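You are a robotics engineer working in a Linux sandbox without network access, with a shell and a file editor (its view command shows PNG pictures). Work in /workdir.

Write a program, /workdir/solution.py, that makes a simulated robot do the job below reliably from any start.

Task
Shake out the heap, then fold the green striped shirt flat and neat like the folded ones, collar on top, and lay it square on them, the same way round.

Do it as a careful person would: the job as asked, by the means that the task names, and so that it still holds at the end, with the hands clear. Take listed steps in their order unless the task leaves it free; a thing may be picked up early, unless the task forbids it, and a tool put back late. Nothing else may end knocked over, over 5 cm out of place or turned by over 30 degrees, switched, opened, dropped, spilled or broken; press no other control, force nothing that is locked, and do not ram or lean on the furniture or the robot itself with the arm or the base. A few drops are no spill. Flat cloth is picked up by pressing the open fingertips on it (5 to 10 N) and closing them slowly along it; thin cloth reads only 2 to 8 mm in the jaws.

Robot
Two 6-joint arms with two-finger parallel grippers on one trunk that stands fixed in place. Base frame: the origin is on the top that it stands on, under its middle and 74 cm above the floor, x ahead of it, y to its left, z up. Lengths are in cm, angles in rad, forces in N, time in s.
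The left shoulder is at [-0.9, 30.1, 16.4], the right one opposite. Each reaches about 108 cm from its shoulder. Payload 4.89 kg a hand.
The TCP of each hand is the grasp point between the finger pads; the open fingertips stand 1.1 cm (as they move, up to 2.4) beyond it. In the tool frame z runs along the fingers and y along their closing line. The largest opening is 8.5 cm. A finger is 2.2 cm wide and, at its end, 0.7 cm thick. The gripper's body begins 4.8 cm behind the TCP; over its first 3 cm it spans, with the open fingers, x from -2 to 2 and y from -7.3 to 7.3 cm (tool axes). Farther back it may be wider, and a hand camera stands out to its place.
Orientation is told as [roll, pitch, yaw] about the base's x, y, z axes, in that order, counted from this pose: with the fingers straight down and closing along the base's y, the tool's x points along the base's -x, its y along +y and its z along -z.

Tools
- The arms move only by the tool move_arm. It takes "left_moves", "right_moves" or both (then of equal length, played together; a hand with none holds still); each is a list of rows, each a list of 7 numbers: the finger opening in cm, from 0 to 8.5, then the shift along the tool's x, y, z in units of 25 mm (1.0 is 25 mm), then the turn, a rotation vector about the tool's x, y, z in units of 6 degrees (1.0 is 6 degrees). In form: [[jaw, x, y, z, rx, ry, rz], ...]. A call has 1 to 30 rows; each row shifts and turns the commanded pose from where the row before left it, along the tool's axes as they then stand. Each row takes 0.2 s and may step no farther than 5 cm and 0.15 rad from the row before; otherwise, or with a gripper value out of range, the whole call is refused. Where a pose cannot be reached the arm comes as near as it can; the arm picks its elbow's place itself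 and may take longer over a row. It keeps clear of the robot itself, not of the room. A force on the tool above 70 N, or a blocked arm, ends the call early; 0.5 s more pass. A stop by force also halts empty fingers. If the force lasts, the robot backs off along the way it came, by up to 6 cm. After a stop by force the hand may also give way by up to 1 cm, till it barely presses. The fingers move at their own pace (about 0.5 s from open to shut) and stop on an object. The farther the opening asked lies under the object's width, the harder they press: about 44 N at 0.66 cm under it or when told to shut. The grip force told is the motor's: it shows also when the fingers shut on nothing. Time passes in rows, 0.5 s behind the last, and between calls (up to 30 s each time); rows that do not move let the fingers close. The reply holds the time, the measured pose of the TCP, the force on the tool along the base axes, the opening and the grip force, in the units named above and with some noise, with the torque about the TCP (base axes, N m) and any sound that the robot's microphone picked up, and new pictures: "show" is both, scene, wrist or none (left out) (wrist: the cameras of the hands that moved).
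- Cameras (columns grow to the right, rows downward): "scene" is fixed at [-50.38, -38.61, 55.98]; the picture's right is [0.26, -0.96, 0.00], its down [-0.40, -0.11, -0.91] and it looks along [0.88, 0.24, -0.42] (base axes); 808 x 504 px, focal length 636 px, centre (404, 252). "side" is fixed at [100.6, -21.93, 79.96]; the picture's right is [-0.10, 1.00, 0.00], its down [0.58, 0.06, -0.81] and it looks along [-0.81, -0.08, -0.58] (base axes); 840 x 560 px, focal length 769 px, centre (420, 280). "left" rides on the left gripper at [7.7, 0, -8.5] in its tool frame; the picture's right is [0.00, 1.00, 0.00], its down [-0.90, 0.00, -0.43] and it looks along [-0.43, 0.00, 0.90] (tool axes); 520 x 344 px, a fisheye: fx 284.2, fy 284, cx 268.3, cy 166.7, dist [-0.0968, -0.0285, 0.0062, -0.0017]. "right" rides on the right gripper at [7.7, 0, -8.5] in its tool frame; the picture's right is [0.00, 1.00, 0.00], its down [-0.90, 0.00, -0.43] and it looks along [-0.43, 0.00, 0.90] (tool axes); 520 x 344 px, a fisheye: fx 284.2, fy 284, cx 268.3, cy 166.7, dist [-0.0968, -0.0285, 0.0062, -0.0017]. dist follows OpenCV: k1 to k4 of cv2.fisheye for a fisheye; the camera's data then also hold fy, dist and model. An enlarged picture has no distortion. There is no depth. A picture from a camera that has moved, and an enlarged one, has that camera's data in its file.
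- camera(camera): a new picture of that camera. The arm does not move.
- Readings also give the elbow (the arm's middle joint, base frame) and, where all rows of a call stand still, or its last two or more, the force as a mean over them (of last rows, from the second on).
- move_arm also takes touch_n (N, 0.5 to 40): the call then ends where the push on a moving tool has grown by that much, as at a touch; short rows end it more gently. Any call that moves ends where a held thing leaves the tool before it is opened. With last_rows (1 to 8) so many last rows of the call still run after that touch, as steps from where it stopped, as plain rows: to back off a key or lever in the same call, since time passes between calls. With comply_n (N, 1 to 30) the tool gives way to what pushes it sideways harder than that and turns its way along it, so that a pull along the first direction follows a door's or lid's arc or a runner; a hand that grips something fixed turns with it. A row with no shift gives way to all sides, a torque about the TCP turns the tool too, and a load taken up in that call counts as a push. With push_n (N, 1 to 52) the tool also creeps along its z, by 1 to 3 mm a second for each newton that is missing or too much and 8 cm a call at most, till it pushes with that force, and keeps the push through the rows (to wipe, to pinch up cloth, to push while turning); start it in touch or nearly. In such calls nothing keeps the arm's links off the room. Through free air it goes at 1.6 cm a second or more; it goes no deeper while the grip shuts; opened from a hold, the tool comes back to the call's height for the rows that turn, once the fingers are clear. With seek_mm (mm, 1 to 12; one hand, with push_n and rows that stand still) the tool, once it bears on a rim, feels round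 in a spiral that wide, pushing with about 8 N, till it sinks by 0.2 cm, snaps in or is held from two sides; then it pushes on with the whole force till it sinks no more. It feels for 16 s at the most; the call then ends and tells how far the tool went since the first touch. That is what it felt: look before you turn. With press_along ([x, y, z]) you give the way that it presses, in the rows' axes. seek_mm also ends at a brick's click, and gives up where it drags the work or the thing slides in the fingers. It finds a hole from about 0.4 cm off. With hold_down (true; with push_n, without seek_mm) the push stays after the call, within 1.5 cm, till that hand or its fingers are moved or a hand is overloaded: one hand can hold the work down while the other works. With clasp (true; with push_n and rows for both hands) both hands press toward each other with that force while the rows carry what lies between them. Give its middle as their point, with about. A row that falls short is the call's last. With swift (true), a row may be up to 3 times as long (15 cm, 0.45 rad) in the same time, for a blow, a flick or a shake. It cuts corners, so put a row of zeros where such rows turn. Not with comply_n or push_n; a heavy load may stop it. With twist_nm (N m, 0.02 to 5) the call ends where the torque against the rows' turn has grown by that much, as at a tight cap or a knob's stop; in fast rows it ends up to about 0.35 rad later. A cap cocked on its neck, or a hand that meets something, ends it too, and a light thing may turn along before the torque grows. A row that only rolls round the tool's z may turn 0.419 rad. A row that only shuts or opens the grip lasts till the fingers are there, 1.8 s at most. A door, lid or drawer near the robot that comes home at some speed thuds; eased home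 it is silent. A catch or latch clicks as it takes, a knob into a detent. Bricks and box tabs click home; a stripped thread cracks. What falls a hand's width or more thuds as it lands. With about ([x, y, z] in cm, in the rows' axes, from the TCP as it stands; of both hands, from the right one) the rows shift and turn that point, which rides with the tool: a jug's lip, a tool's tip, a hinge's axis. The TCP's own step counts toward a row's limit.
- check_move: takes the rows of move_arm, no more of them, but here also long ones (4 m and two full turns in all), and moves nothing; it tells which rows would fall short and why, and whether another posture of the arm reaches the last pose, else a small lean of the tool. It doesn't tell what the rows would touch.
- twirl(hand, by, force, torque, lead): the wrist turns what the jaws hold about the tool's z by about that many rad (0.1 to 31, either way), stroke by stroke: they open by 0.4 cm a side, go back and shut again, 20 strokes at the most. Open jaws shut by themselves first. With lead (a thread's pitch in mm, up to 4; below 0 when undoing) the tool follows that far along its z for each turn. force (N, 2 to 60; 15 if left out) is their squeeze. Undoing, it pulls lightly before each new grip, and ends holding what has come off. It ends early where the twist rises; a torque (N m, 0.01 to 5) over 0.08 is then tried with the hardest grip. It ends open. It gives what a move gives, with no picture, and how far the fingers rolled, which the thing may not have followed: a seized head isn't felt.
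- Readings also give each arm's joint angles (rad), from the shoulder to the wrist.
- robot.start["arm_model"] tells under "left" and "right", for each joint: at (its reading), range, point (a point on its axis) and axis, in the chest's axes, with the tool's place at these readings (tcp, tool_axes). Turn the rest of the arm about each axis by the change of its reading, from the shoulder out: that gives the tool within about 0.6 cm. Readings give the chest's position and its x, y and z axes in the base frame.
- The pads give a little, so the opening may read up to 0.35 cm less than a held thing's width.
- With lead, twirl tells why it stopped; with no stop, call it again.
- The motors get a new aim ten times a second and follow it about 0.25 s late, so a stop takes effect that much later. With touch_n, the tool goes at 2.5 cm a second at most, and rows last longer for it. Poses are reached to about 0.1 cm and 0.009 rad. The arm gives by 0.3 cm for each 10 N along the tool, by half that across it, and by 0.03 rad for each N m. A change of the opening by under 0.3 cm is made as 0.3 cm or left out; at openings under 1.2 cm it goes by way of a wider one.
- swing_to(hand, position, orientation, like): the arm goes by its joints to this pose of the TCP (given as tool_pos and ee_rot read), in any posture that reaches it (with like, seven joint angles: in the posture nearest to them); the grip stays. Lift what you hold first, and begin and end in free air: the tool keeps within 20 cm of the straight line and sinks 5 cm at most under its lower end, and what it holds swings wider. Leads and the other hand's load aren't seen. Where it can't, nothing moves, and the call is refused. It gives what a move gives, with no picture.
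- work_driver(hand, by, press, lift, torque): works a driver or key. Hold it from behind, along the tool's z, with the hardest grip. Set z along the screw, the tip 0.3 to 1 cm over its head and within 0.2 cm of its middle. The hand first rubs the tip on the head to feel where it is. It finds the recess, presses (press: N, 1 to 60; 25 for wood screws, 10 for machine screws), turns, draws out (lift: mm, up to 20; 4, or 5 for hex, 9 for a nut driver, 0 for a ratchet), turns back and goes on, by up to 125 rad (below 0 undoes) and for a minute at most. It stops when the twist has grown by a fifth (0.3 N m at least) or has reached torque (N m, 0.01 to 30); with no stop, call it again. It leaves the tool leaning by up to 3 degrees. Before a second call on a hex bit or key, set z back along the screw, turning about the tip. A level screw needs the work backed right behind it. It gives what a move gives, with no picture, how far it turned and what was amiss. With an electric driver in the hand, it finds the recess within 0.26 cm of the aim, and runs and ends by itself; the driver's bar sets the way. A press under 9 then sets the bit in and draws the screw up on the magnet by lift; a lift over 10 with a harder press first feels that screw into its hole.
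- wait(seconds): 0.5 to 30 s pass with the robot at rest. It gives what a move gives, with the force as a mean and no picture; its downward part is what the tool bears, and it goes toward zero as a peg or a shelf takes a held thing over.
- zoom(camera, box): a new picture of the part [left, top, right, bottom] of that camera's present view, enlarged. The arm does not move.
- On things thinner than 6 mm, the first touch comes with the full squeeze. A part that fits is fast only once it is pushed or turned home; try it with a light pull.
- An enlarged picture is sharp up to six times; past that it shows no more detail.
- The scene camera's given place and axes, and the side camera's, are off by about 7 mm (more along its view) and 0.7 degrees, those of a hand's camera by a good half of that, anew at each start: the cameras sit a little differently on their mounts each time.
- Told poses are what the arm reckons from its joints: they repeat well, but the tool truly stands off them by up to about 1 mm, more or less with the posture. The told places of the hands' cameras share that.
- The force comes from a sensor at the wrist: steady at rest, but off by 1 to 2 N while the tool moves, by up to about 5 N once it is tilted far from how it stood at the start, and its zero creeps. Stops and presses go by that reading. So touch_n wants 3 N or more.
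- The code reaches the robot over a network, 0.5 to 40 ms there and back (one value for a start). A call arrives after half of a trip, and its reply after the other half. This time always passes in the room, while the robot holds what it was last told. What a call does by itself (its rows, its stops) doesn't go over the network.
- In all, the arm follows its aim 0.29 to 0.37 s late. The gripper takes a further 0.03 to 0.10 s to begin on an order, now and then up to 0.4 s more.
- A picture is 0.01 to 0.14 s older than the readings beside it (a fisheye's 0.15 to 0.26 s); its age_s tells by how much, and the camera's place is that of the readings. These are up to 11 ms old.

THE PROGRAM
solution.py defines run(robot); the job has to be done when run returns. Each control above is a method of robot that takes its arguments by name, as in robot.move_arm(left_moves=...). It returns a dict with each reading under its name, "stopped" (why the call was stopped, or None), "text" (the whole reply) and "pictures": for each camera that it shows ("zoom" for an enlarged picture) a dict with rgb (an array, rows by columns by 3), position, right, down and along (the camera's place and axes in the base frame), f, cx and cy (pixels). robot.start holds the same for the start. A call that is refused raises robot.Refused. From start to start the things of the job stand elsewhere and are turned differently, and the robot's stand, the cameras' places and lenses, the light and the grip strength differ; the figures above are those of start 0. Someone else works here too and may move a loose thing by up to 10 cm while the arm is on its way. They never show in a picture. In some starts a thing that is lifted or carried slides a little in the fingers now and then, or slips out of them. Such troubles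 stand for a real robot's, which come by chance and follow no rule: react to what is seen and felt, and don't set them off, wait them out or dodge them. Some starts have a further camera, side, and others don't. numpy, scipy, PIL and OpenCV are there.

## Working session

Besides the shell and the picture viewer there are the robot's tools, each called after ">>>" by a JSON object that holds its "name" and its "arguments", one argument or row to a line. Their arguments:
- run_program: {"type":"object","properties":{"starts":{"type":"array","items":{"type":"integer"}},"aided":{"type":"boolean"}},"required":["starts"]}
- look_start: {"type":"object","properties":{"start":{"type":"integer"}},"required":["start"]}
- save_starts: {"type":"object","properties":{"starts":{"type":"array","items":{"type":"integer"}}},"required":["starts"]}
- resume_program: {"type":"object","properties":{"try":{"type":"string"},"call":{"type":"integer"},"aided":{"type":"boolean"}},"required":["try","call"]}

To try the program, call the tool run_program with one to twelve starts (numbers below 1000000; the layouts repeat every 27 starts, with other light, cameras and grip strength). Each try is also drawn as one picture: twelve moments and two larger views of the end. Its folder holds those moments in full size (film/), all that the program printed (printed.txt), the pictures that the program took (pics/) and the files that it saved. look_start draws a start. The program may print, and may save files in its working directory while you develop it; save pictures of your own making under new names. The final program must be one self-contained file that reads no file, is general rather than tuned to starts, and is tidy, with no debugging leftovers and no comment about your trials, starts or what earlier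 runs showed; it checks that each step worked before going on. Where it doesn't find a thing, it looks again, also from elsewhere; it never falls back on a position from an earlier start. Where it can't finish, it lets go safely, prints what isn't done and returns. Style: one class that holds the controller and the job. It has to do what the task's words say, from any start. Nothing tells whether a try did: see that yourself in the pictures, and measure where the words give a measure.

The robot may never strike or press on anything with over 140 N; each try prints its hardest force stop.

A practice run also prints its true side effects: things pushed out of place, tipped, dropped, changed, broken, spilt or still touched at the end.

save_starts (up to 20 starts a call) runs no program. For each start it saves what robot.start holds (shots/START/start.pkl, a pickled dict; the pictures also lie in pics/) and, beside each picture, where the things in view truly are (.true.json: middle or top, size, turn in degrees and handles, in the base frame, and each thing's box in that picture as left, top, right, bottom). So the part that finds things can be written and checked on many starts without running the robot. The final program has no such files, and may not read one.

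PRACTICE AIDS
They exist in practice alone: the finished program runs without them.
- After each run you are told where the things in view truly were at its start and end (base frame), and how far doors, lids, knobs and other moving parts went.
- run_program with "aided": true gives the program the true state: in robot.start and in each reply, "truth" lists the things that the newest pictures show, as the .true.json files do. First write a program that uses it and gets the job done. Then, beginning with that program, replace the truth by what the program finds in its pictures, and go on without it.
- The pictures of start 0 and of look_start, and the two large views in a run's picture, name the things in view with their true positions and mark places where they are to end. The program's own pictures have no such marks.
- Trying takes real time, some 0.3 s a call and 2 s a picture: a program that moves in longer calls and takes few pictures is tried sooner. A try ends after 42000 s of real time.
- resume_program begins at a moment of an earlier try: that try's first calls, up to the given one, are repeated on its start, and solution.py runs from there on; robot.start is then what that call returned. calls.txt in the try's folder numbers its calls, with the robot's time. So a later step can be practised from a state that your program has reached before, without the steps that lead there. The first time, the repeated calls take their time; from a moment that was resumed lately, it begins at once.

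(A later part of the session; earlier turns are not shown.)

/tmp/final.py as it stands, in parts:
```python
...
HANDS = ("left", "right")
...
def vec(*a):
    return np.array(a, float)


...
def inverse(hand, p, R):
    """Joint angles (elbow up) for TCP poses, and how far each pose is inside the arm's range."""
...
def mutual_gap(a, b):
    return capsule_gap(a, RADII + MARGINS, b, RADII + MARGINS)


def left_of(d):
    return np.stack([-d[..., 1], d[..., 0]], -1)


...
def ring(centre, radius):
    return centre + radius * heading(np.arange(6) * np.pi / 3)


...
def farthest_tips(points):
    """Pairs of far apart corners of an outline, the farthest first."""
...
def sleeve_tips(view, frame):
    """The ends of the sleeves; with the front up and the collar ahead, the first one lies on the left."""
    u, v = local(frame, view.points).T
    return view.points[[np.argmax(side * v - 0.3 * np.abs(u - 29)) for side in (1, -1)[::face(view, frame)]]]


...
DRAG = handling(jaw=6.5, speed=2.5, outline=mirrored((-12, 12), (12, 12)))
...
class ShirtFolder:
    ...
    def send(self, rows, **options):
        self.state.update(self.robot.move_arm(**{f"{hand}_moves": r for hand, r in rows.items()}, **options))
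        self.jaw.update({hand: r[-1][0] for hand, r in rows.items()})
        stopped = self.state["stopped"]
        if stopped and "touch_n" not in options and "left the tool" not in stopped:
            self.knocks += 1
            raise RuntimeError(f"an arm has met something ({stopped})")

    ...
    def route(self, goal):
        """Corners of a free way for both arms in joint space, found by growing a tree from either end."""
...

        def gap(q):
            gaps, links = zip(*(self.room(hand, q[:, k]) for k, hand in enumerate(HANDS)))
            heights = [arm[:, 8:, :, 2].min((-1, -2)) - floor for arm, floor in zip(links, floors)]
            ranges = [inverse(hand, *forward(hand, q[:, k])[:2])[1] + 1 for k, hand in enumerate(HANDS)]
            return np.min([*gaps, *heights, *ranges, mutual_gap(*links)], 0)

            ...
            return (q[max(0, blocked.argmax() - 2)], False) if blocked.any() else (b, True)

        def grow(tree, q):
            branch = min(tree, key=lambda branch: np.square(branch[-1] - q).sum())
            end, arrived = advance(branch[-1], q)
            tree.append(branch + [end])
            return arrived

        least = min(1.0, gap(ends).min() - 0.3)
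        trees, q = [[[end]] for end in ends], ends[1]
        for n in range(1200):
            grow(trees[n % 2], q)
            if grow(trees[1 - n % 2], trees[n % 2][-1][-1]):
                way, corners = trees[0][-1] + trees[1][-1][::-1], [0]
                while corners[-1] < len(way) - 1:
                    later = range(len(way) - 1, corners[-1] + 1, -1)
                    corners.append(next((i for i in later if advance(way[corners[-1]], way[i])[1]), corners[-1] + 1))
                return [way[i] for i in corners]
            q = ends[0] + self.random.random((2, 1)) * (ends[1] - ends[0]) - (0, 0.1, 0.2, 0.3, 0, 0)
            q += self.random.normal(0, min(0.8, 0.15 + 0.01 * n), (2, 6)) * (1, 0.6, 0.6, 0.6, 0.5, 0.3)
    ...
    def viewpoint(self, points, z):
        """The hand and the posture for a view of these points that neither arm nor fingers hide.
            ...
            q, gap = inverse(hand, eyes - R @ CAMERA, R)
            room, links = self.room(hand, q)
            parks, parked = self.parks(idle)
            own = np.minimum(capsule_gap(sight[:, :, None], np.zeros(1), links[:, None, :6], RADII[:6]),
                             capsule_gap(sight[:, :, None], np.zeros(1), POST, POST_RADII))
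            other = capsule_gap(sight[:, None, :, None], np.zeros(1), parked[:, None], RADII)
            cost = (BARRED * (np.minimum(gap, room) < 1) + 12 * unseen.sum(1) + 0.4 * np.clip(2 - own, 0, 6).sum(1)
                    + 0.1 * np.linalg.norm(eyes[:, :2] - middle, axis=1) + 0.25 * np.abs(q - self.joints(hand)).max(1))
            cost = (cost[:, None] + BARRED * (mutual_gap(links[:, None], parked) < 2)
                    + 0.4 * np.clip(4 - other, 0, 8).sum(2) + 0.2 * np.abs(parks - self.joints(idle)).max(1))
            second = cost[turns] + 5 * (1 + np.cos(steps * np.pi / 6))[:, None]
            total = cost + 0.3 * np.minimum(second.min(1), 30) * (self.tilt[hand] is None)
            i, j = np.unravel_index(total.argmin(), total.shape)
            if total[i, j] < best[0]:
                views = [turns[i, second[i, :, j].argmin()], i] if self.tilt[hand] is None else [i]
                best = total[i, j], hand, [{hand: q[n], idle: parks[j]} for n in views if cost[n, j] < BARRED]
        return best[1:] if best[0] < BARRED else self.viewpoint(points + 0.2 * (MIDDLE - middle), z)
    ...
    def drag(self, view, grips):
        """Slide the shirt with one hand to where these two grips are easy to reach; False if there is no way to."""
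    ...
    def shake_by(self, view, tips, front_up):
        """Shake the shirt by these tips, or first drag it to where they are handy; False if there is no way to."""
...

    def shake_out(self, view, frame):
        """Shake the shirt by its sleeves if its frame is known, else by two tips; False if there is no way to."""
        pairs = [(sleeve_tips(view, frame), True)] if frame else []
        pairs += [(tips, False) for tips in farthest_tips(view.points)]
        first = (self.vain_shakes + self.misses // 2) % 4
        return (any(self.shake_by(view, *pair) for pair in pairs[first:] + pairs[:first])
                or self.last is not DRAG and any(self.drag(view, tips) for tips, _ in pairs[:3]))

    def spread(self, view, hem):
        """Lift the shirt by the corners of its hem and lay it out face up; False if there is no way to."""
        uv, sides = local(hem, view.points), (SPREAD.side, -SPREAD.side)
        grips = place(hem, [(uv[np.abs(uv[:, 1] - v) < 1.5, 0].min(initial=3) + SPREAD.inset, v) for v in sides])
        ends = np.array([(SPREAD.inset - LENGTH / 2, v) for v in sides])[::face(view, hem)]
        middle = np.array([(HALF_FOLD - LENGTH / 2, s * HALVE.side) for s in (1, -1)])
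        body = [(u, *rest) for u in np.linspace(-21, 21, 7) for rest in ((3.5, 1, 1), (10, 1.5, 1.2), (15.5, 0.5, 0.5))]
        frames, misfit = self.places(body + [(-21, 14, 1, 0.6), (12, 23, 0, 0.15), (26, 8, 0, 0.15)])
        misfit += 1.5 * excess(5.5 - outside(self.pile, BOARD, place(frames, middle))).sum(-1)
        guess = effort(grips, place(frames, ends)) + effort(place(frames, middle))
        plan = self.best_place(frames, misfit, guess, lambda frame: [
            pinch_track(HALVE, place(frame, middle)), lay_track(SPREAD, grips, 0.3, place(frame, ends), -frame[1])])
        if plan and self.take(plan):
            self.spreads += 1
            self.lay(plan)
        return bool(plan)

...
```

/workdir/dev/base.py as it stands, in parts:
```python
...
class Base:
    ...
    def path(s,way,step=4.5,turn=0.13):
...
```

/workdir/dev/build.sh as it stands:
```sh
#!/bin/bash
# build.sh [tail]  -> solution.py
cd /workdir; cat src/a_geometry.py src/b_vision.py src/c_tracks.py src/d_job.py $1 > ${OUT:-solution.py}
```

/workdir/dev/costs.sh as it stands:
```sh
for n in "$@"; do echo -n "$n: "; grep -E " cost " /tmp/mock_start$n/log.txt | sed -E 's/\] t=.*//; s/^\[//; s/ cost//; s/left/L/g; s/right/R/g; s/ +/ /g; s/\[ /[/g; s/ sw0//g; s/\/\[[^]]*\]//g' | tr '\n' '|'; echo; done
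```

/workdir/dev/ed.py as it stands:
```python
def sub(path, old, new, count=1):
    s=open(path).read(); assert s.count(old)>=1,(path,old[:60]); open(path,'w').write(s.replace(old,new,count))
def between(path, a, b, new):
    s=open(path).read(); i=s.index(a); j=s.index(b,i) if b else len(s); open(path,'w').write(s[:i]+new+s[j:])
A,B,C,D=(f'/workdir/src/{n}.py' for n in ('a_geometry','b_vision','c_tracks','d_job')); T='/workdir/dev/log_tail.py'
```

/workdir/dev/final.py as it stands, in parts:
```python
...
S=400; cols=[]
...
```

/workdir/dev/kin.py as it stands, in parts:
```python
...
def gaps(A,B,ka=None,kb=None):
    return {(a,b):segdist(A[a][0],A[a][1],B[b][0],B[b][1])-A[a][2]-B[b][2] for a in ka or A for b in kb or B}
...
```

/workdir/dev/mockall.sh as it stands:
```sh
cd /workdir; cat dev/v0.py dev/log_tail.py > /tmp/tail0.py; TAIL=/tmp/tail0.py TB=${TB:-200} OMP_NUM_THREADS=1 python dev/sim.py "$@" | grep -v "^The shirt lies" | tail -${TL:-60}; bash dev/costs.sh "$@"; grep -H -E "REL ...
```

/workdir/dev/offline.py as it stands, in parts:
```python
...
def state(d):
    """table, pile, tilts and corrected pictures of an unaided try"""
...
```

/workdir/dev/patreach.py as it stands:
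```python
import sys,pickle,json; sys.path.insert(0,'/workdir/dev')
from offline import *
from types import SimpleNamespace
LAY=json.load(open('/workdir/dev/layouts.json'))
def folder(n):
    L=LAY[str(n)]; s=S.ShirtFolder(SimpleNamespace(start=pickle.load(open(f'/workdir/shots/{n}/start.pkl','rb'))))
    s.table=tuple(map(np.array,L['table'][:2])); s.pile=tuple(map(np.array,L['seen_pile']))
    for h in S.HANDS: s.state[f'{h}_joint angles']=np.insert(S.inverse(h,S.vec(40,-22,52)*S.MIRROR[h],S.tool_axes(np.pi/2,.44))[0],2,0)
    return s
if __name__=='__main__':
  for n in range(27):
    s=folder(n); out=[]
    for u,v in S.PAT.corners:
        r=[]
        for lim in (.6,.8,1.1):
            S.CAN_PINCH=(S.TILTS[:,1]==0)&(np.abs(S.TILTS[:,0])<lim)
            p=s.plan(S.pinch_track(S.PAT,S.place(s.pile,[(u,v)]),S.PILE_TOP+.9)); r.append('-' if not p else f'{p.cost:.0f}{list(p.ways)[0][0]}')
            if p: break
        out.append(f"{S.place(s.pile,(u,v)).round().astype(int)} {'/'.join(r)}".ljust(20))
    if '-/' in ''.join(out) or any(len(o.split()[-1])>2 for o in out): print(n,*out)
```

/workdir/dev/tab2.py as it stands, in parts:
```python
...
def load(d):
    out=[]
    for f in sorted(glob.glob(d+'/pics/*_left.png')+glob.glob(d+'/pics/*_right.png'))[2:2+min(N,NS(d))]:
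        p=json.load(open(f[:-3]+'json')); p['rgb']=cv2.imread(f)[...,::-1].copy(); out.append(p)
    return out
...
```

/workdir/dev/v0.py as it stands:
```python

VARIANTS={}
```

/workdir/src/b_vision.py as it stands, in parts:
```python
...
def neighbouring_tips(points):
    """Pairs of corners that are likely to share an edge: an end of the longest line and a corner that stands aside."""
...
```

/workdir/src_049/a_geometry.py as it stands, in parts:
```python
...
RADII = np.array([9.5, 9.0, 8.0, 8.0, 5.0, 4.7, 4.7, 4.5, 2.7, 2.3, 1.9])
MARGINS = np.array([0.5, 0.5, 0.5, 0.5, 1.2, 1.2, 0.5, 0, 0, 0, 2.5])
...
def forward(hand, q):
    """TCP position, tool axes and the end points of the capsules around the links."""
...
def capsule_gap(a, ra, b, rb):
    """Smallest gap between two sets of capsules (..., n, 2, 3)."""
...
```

```bash
cd /workdir; cat > dev/gapfit.py <<'EOF'
import sys,re,collections; sys.path.insert(0,'/workdir/dev')
from offline import *
names='base sh up el fore w1 w2 w3 cam knuck fing'.split(); by=collections.defaultdict(list); skip=collections.Counter(); DATA=[]
for o in json.load(open('/workdir/runs/053_start1009/probe.json')):
    m=re.search(r'\(row (\d+): ([^;]*)',o['text']); still=[h for h in S.HANDS if h!=o['mover']][0]
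    if m and (int(m[1])<7 or 'other arm' not in m[2]): skip[m[2][:40]+str(int(m[1])<7)]+=1; continue
    k=int(m[1])-1 if m else 28; L=S.forward(o['mover'],np.array(o['way'][k]))[2]; R=S.forward(still,np.array(o['still']))[2]
    G=np.array([[float(S.capsule_gap(L[i:i+1],S.RADII[i:i+1],R[j:j+1],S.RADII[j:j+1])) for j in range(11)] for i in range(11)])
    i,j=np.unravel_index(G.argmin(),G.shape); by[tuple(sorted((i,j)))].append(f"{G.min():.1f}"+('' if m else '<')); 
    if m: DATA.append(G)
print(dict(skip))
for k in sorted(by): print(names[k[0]],names[k[1]],' '.join(sorted(by[k],key=lambda s:-float(s.strip('<')))[:14]))
D=np.array(DATA); np.save('/tmp/gaps.npy',D); g=(D-S.MARGINS[:,None]-S.MARGINS).min((1,2)); print(len(D),'model gap at the first blocked row',np.percentile(g,[5,25,50,75,90,97,100]).round(1))
EOF
python dev/gapfit.py
```

```text
{'the arm would meet the other armTrue': 34}
sh cam -1.4
sh knuck -1.0
sh fing 1.8 0.5 -0.1
up w2 -1.4< -1.4<
up w3 0.3 -1.4< -1.4< -1.4< -1.5<
up cam 2.2 1.5 -0.7 -0.9 -1.4< -1.4< -1.4< -1.4< -1.4 -1.4< -1.4< -1.5<
up knuck 2.9 2.4 1.7 0.8 0.2 -0.7 -1.4< -1.4<
up fing -1.5< -1.5<
el w2 0.4 -1.2
el w3 1.4 1.3 0.1 -0.3
el cam 1.4 1.3 0.7 0.7 0.4 0.0 -0.1 -0.3 -0.6 -0.6 -0.7 -1.4< -1.4< -1.4<
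el knuck 1.8 1.7 1.6 1.5 1.4
el fing 1.8
fore w2 1.5 1.2 1.2 1.1 1.0 0.9 0.8 0.8 0.8 0.7 0.7 0.6 0.6 0.6
fore w3 -0.4 -1.4< -1.5< -1.6
fore cam 2.4 0.5 0.3 0.1 -0.7 -1.0 -1.4< -1.4< -1.4 -1.5<
fore knuck 3.0 2.5 2.0 -0.6 -0.8 -0.8
fore fing 1.1 1.1 0.4 -0.0 -0.1 -1.1
w1 w2 1.0 0.7 0.7 0.6 0.5 0.4 0.4 0.4 0.4 0.3 -0.2 -0.5
w1 w3 -1.1
w1 cam -0.8 -0.9
w1 knuck 2.4 1.4
w1 fing -1.5
w2 w2 -0.8 -1.4< -1.5 -1.5<
w2 w3 0.7 0.4 -0.1 -0.4 -0.4 -0.4 -0.4 -0.5 -0.6 -0.6 -0.7 -0.7 -0.7 -0.7
w2 cam 2.3 0.3 -0.2 -0.3 -0.5 -0.5 -0.6 -0.7 -0.8 -0.9 -0.9 -0.9 -0.9 -1.0
w2 knuck 1.5 1.3 1.2 0.9 0.8 0.8 0.7 0.5 0.1 0.1 0.0 -0.0 -0.0 -0.1
w2 fing 2.5 2.3 1.6 1.2 0.9 0.7 0.6 -0.3 -1.4< -1.4
w3 w3 -0.4 -0.7 -0.7 -0.8 -1.0 -1.0 -1.2 -1.6
w3 cam -0.1 -0.2 -0.8 -0.8 -0.9 -0.9 -1.1 -1.1 -1.4< -1.4 -1.4< -1.4< -1.4< -1.4<
w3 knuck 1.6 1.1 0.9 0.4 0.1 -0.2 -0.2 -0.4 -0.6 -0.6 -0.6 -0.6 -1.0 -1.1
w3 fing 2.9 1.0 -1.4< -1.5<
cam cam -1.4< -1.5< -1.5< -1.5< -1.5< -1.5< -1.5<
cam knuck -0.2 -1.4< -1.4< -1.4< -1.4< -1.4< -1.4< -1.4< -1.5< -1.5< -1.5<
cam fing -1.4< -1.4< -1.4< -1.4< -1.4< -1.5< -1.5<
knuck knuck -1.5< -1.5< -1.5<
knuck fing -1.4<
235 model gap at the first blocked row [-2.8 -1.9 -1.3 -0.7  0.3  1.2  2.4]
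```

```bash
cd /workdir; cat > /tmp/e.py <<'EOF'
exec(open('dev/ed.py').read())
between(D,"        def gap(q):","        def grow(tree, q):",'''        def gaps(q):
            """How clear the arms are of everything else, and of each other."""
            rooms, links = zip(*(self.room(hand, q[:, k]) for k, hand in enumerate(HANDS)))
            heights = [arm[:, 8:, :, 2].min((-1, -2)) - floor for arm, floor in zip(links, floors)]
            ranges = [inverse(hand, *forward(hand, q[:, k])[:2])[1] + 1 for k, hand in enumerate(HANDS)]
            return np.min([*rooms, *heights, *ranges], 0), mutual_gap(*links)

        def advance(a, b):
            """How far the arms get on the straight way from a to b, and whether that is all the way."""
            q = np.linspace(a, b, int(stride(b - a) / 0.06) + 2)
            room, apart = gaps(q)
            # Arms that are close to each other at an end of the way have to part as they move from there.
            wanted = np.minimum((end_apart + 8 * care * stride(q[:, None] - ends)).min(1), 1.3 + 2 * care)
            blocked = (room < min(1.3, *end_room) - 0.3) | (apart < wanted - 0.3)
            return (q[max(0, blocked.argmax() - 2)], False) if blocked.any() else (b, True)

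''')
sub(D,'''        least = min(1.0, gap(ends).min() - 0.3)
''','''        end_room, end_apart = gaps(ends)
''')
sub(D,'''        for n in range(1200):
''','''        for n in range(1400):
            care = np.interp(n, (100, 400), (1, 0))
''')
sub(A,"def left_of(d):",'''def stride(change):
    """The size of a change of both arms' joint angles; the joints near the hand count less."""
    return np.abs(change * (1, 1, 1, 0.6, 0.6, 0.3)).max((-1, -2))


def left_of(d):''')
sub(D,"mutual_gap(links[:, None], parked) < 2)","mutual_gap(links[:, None], parked) < 3)")
sub(D,'''            self.knocks += 1
''','''            self.knocks += "near the other arm" not in stopped
''')
sub(D,'an arm has met something ({stopped})','an arm was stopped ({stopped})')
between(D,"    def shake_out(self, view, frame):","    def spread(self",'''    def shake_out(self, view, frame):
        """Shake the shirt by its sleeves if its frame is known, else by two tips; False if there is no way to.

        The farthest tips may be opposite corners, which do not open the shirt, so they take turns with neighbours.
        """
        kinds = farthest_tips(view.points), neighbouring_tips(view.points) if self.shaken else []
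        pairs = [(sleeve_tips(view, frame), True)] if frame else []
        pairs += [(tips, False) for turn in itertools.zip_longest(*kinds) for tips in turn if tips is not None]
        first = (0, 1, 0, 1, 2, 3)[self.vain_shakes % 6] + self.misses // 2
        return (any(self.shake_by(view, *pair) for pair in pairs[first:] + pairs[:first])
                or self.last is not DRAG and any(self.drag(view, tips) for tips, _ in pairs[:3]))

''')
EOF
python /tmp/e.py; OUT=/tmp/final.py bash dev/build.sh; awk 'length>120' /tmp/final.py
cat > /tmp/r.py <<'EOF'
import sys,time; sys.path.insert(0,'/workdir/dev')
from patreach import *
for ql,qr in ([[1.328, 0.117, 1.58, 1.318, 1.62, 1.782], [-0.094, 0.019, 1.874, 1.098, 1.85, -1.991]],[[1.466, 0.157, 1.232, 1.468, 1.672, 1.374], [-0.325, -0.037, 2.039, 1.047, 1.841, -1.766]]):
  for seed in range(4):
    s=folder(5); s.random=np.random.default_rng(seed); s.tilt={h:np.zeros(2) for h in S.HANDS}
    for h,q in zip(S.HANDS,(ql,qr)): s.state[f'{h}_joint angles']=np.insert(q,2,0)
    hand,post=s.viewpoint(S.ring(S.vec(18,-25),20),0); t=time.time(); c=s.route(post[0]); q=np.vstack([np.linspace(a,b,40) for a,b in zip(c,c[1:])])
    g=S.mutual_gap(S.forward('left',q[:,0])[2],S.forward('right',q[:,1])[2]); print(hand,len(c),round(time.time()-t,2),g[:16:2].round(1),g[8:].min().round(1))
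EOF
python /tmp/r.py
```

```text
right 3 0.05 [ 2.   2.4  4.1  6.5  9.3 11.4 12.2 10.1] 6.8
right 3 0.04 [ 2.   2.2  3.   4.5  6.2  8.3 10.8 13. ] 4.2
right 4 0.07 [2.  2.1 2.3 2.5 2.7 2.9 3.1 3.3] 2.7
right 3 0.04 [2.  2.  2.4 2.8 3.5 4.6 6.  7.8] 3.5
right 4 0.2 [1.5 1.5 1.6 1.8 2.1 2.4 2.7 3.2] 2.1
right 5 0.4 [1.5 1.6 1.7 1.8 1.9 2.  2.1 2.3] 1.9
right 4 0.25 [1.5 1.7 2.1 2.5 2.9 3.5 4.  4.7] 2.9
right 4 0.43 [1.5 1.8 2.2 2.6 3.1 3.6 4.1 4.7] 3.1
```

```bash
cd /workdir; (bash dev/mockall.sh $(seq 0 26) > /tmp/mock.txt 2>&1 &) ; sleep 560; grep -v "^[0-9]*:" /tmp/mock.txt | sed -E 's/ (drag|half).*\| pack/ pack/' | cut -c1-150; grep "^[0-9]*:" /tmp/mock.txt | awk -F'|' '{n=0; for(i=1;i<=NF;i++) if($i ~ /patting \[(-[89]|6)\. /) n++; if(n!=4) print}'
```

```text
0 t=161 cpu=32  low(9.7, 22) pile(4.8, 46) pack [0.7 0.5] face 1 side 1
1 t=154 cpu=25  low(9.7, 14) pile(7.1, 53) pack [ 0.4 -0.5] face 1 side -1
2 t=164 cpu=28  low(9.8, 44) pile(5.2, 25) pack [0.6 0.5] face 1 side 1
3 t=144 cpu=24  low(8.7, 30) pile(5.2, 18) pack [0.6 0.5] face 1 side 1
4 t=134 cpu=22  low(9.8, 37) pile(5.0, 10) pack [0.7 0.5] face 1 side 1
5 t=162 cpu=50  low(8.9, 26) pile(5.2, 17) pack [0.7 0.4] face 1 side 1
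6 t=148 cpu=28  low(8.7, 22) pile(5.2, 17) pack [ 0.7 -0.5] face 1 side -1
7 t=153 cpu=17  low(8.5, 15) pile(4.8, 40) pack [0.7 0.5] face 1 side 1
8 t=144 cpu=26  low(8.7, 29) pile(5.2, 17) pack [0.7 0.4] face 1 side 1
9 t=152 cpu=31  low(9.8, 37) pile(5.2, 18) pack [0.7 0.5] face 1 side 1
10 t=161 cpu=22  low(9.8, 38) pile(5.4, 31) pack [0.8 0.5] face 1 side 1
11 t=148 cpu=26  low(8.7, 21) pile(5.2, 17) pack [0.7 0.5] face 1 side 1
12 t=172 cpu=33  low(9.1, 39) pile(5.2, 25) pack [0.7 0.5] face 1 side 1
13 t=185 cpu=30  low(9.1, 42) pile(5.1, 48) pack [0.6 0.5] face 1 side 1
14 t=145 cpu=24  low(9.7, 14) pile(5.2, 15) pack [0.6 0.5] face 1 side 1
15 t=155 cpu=24  low(9.8, 38) pile(5.7, 23) pack [0.7 0.5] face 1 side 1
16 t=150 cpu=23  low(8.0, 14) pile(3.2, 14) pack [0.6 0.5] face 1 side 1
17 t=199 cpu=35  low(8.9, 26) pile(5.4, 41) pack [0.7 0.5] face 1 side 1
18 t=190 cpu=35  low(8.7, 47) pile(7.1, 62) pack [ 1.  -0.5] face 1 side -1
19 t=170 cpu=26  low(8.7, 38) pile(4.9, 17) pack [0.7 0.5] face 1 side 1
20 t=173 cpu=33  low(8.7, 40) pile(6.9, 52) pack [0.7 0.5] face 1 side 1
21 t=160 cpu=28  low(8.7, 32) pile(5.0, 23) pack [ 0.8 -0.5] face 1 side -1
22 t=149 cpu=23  low(9.8, 37) pile(5.2, 18) pack [0.7 0.5] face 1 side 1
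23 t=151 cpu=24  low(9.8, 38) pile(5.9, 23) pack [0.7 0.5] face 1 side 1
24 t=172 cpu=39  low(8.7, 30) pile(6.4, 21) pack [0.7 0.5] face 1 side 1
25 t=148 cpu=24  low(8.5, 13) pile(5.2, 17) pack [0.7 0.5] face 1 side 1
26 t=160 cpu=23  low(9.8, 39) pile(5.1, 13) pack [0.7 0.5] face 1 side 1
```

```bash
cd /workdir && ls && cat dev/build.sh && wc -l src/*.py && ls runs | tail -20
```

```text
dev
pics
runs
shots
solution.py
src
src_022
src_024
src_025
src_026
src_038
src_040
src_041
src_047
src_048
src_049
src_tuck
src_v8
start0
#!/bin/bash
# build.sh [tail]  -> solution.py
cd /workdir; cat src/a_geometry.py src/b_vision.py src/c_tracks.py src/d_job.py $1 > ${OUT:-solution.py}
  194 src/a_geometry.py
  250 src/b_vision.py
  123 src/c_tracks.py
  713 src/d_job.py
 1280 total
048_start233
048_start234
048_start235
048_start236
048_start237
048_start238
048_start239
048_start240
049_start229
050_start1000
050_start1004
050_start1006
050_start1009
050_start1012
050_start1014
050_start1017
050_start1022
051_start1004
052_start1004
053_start1009
```

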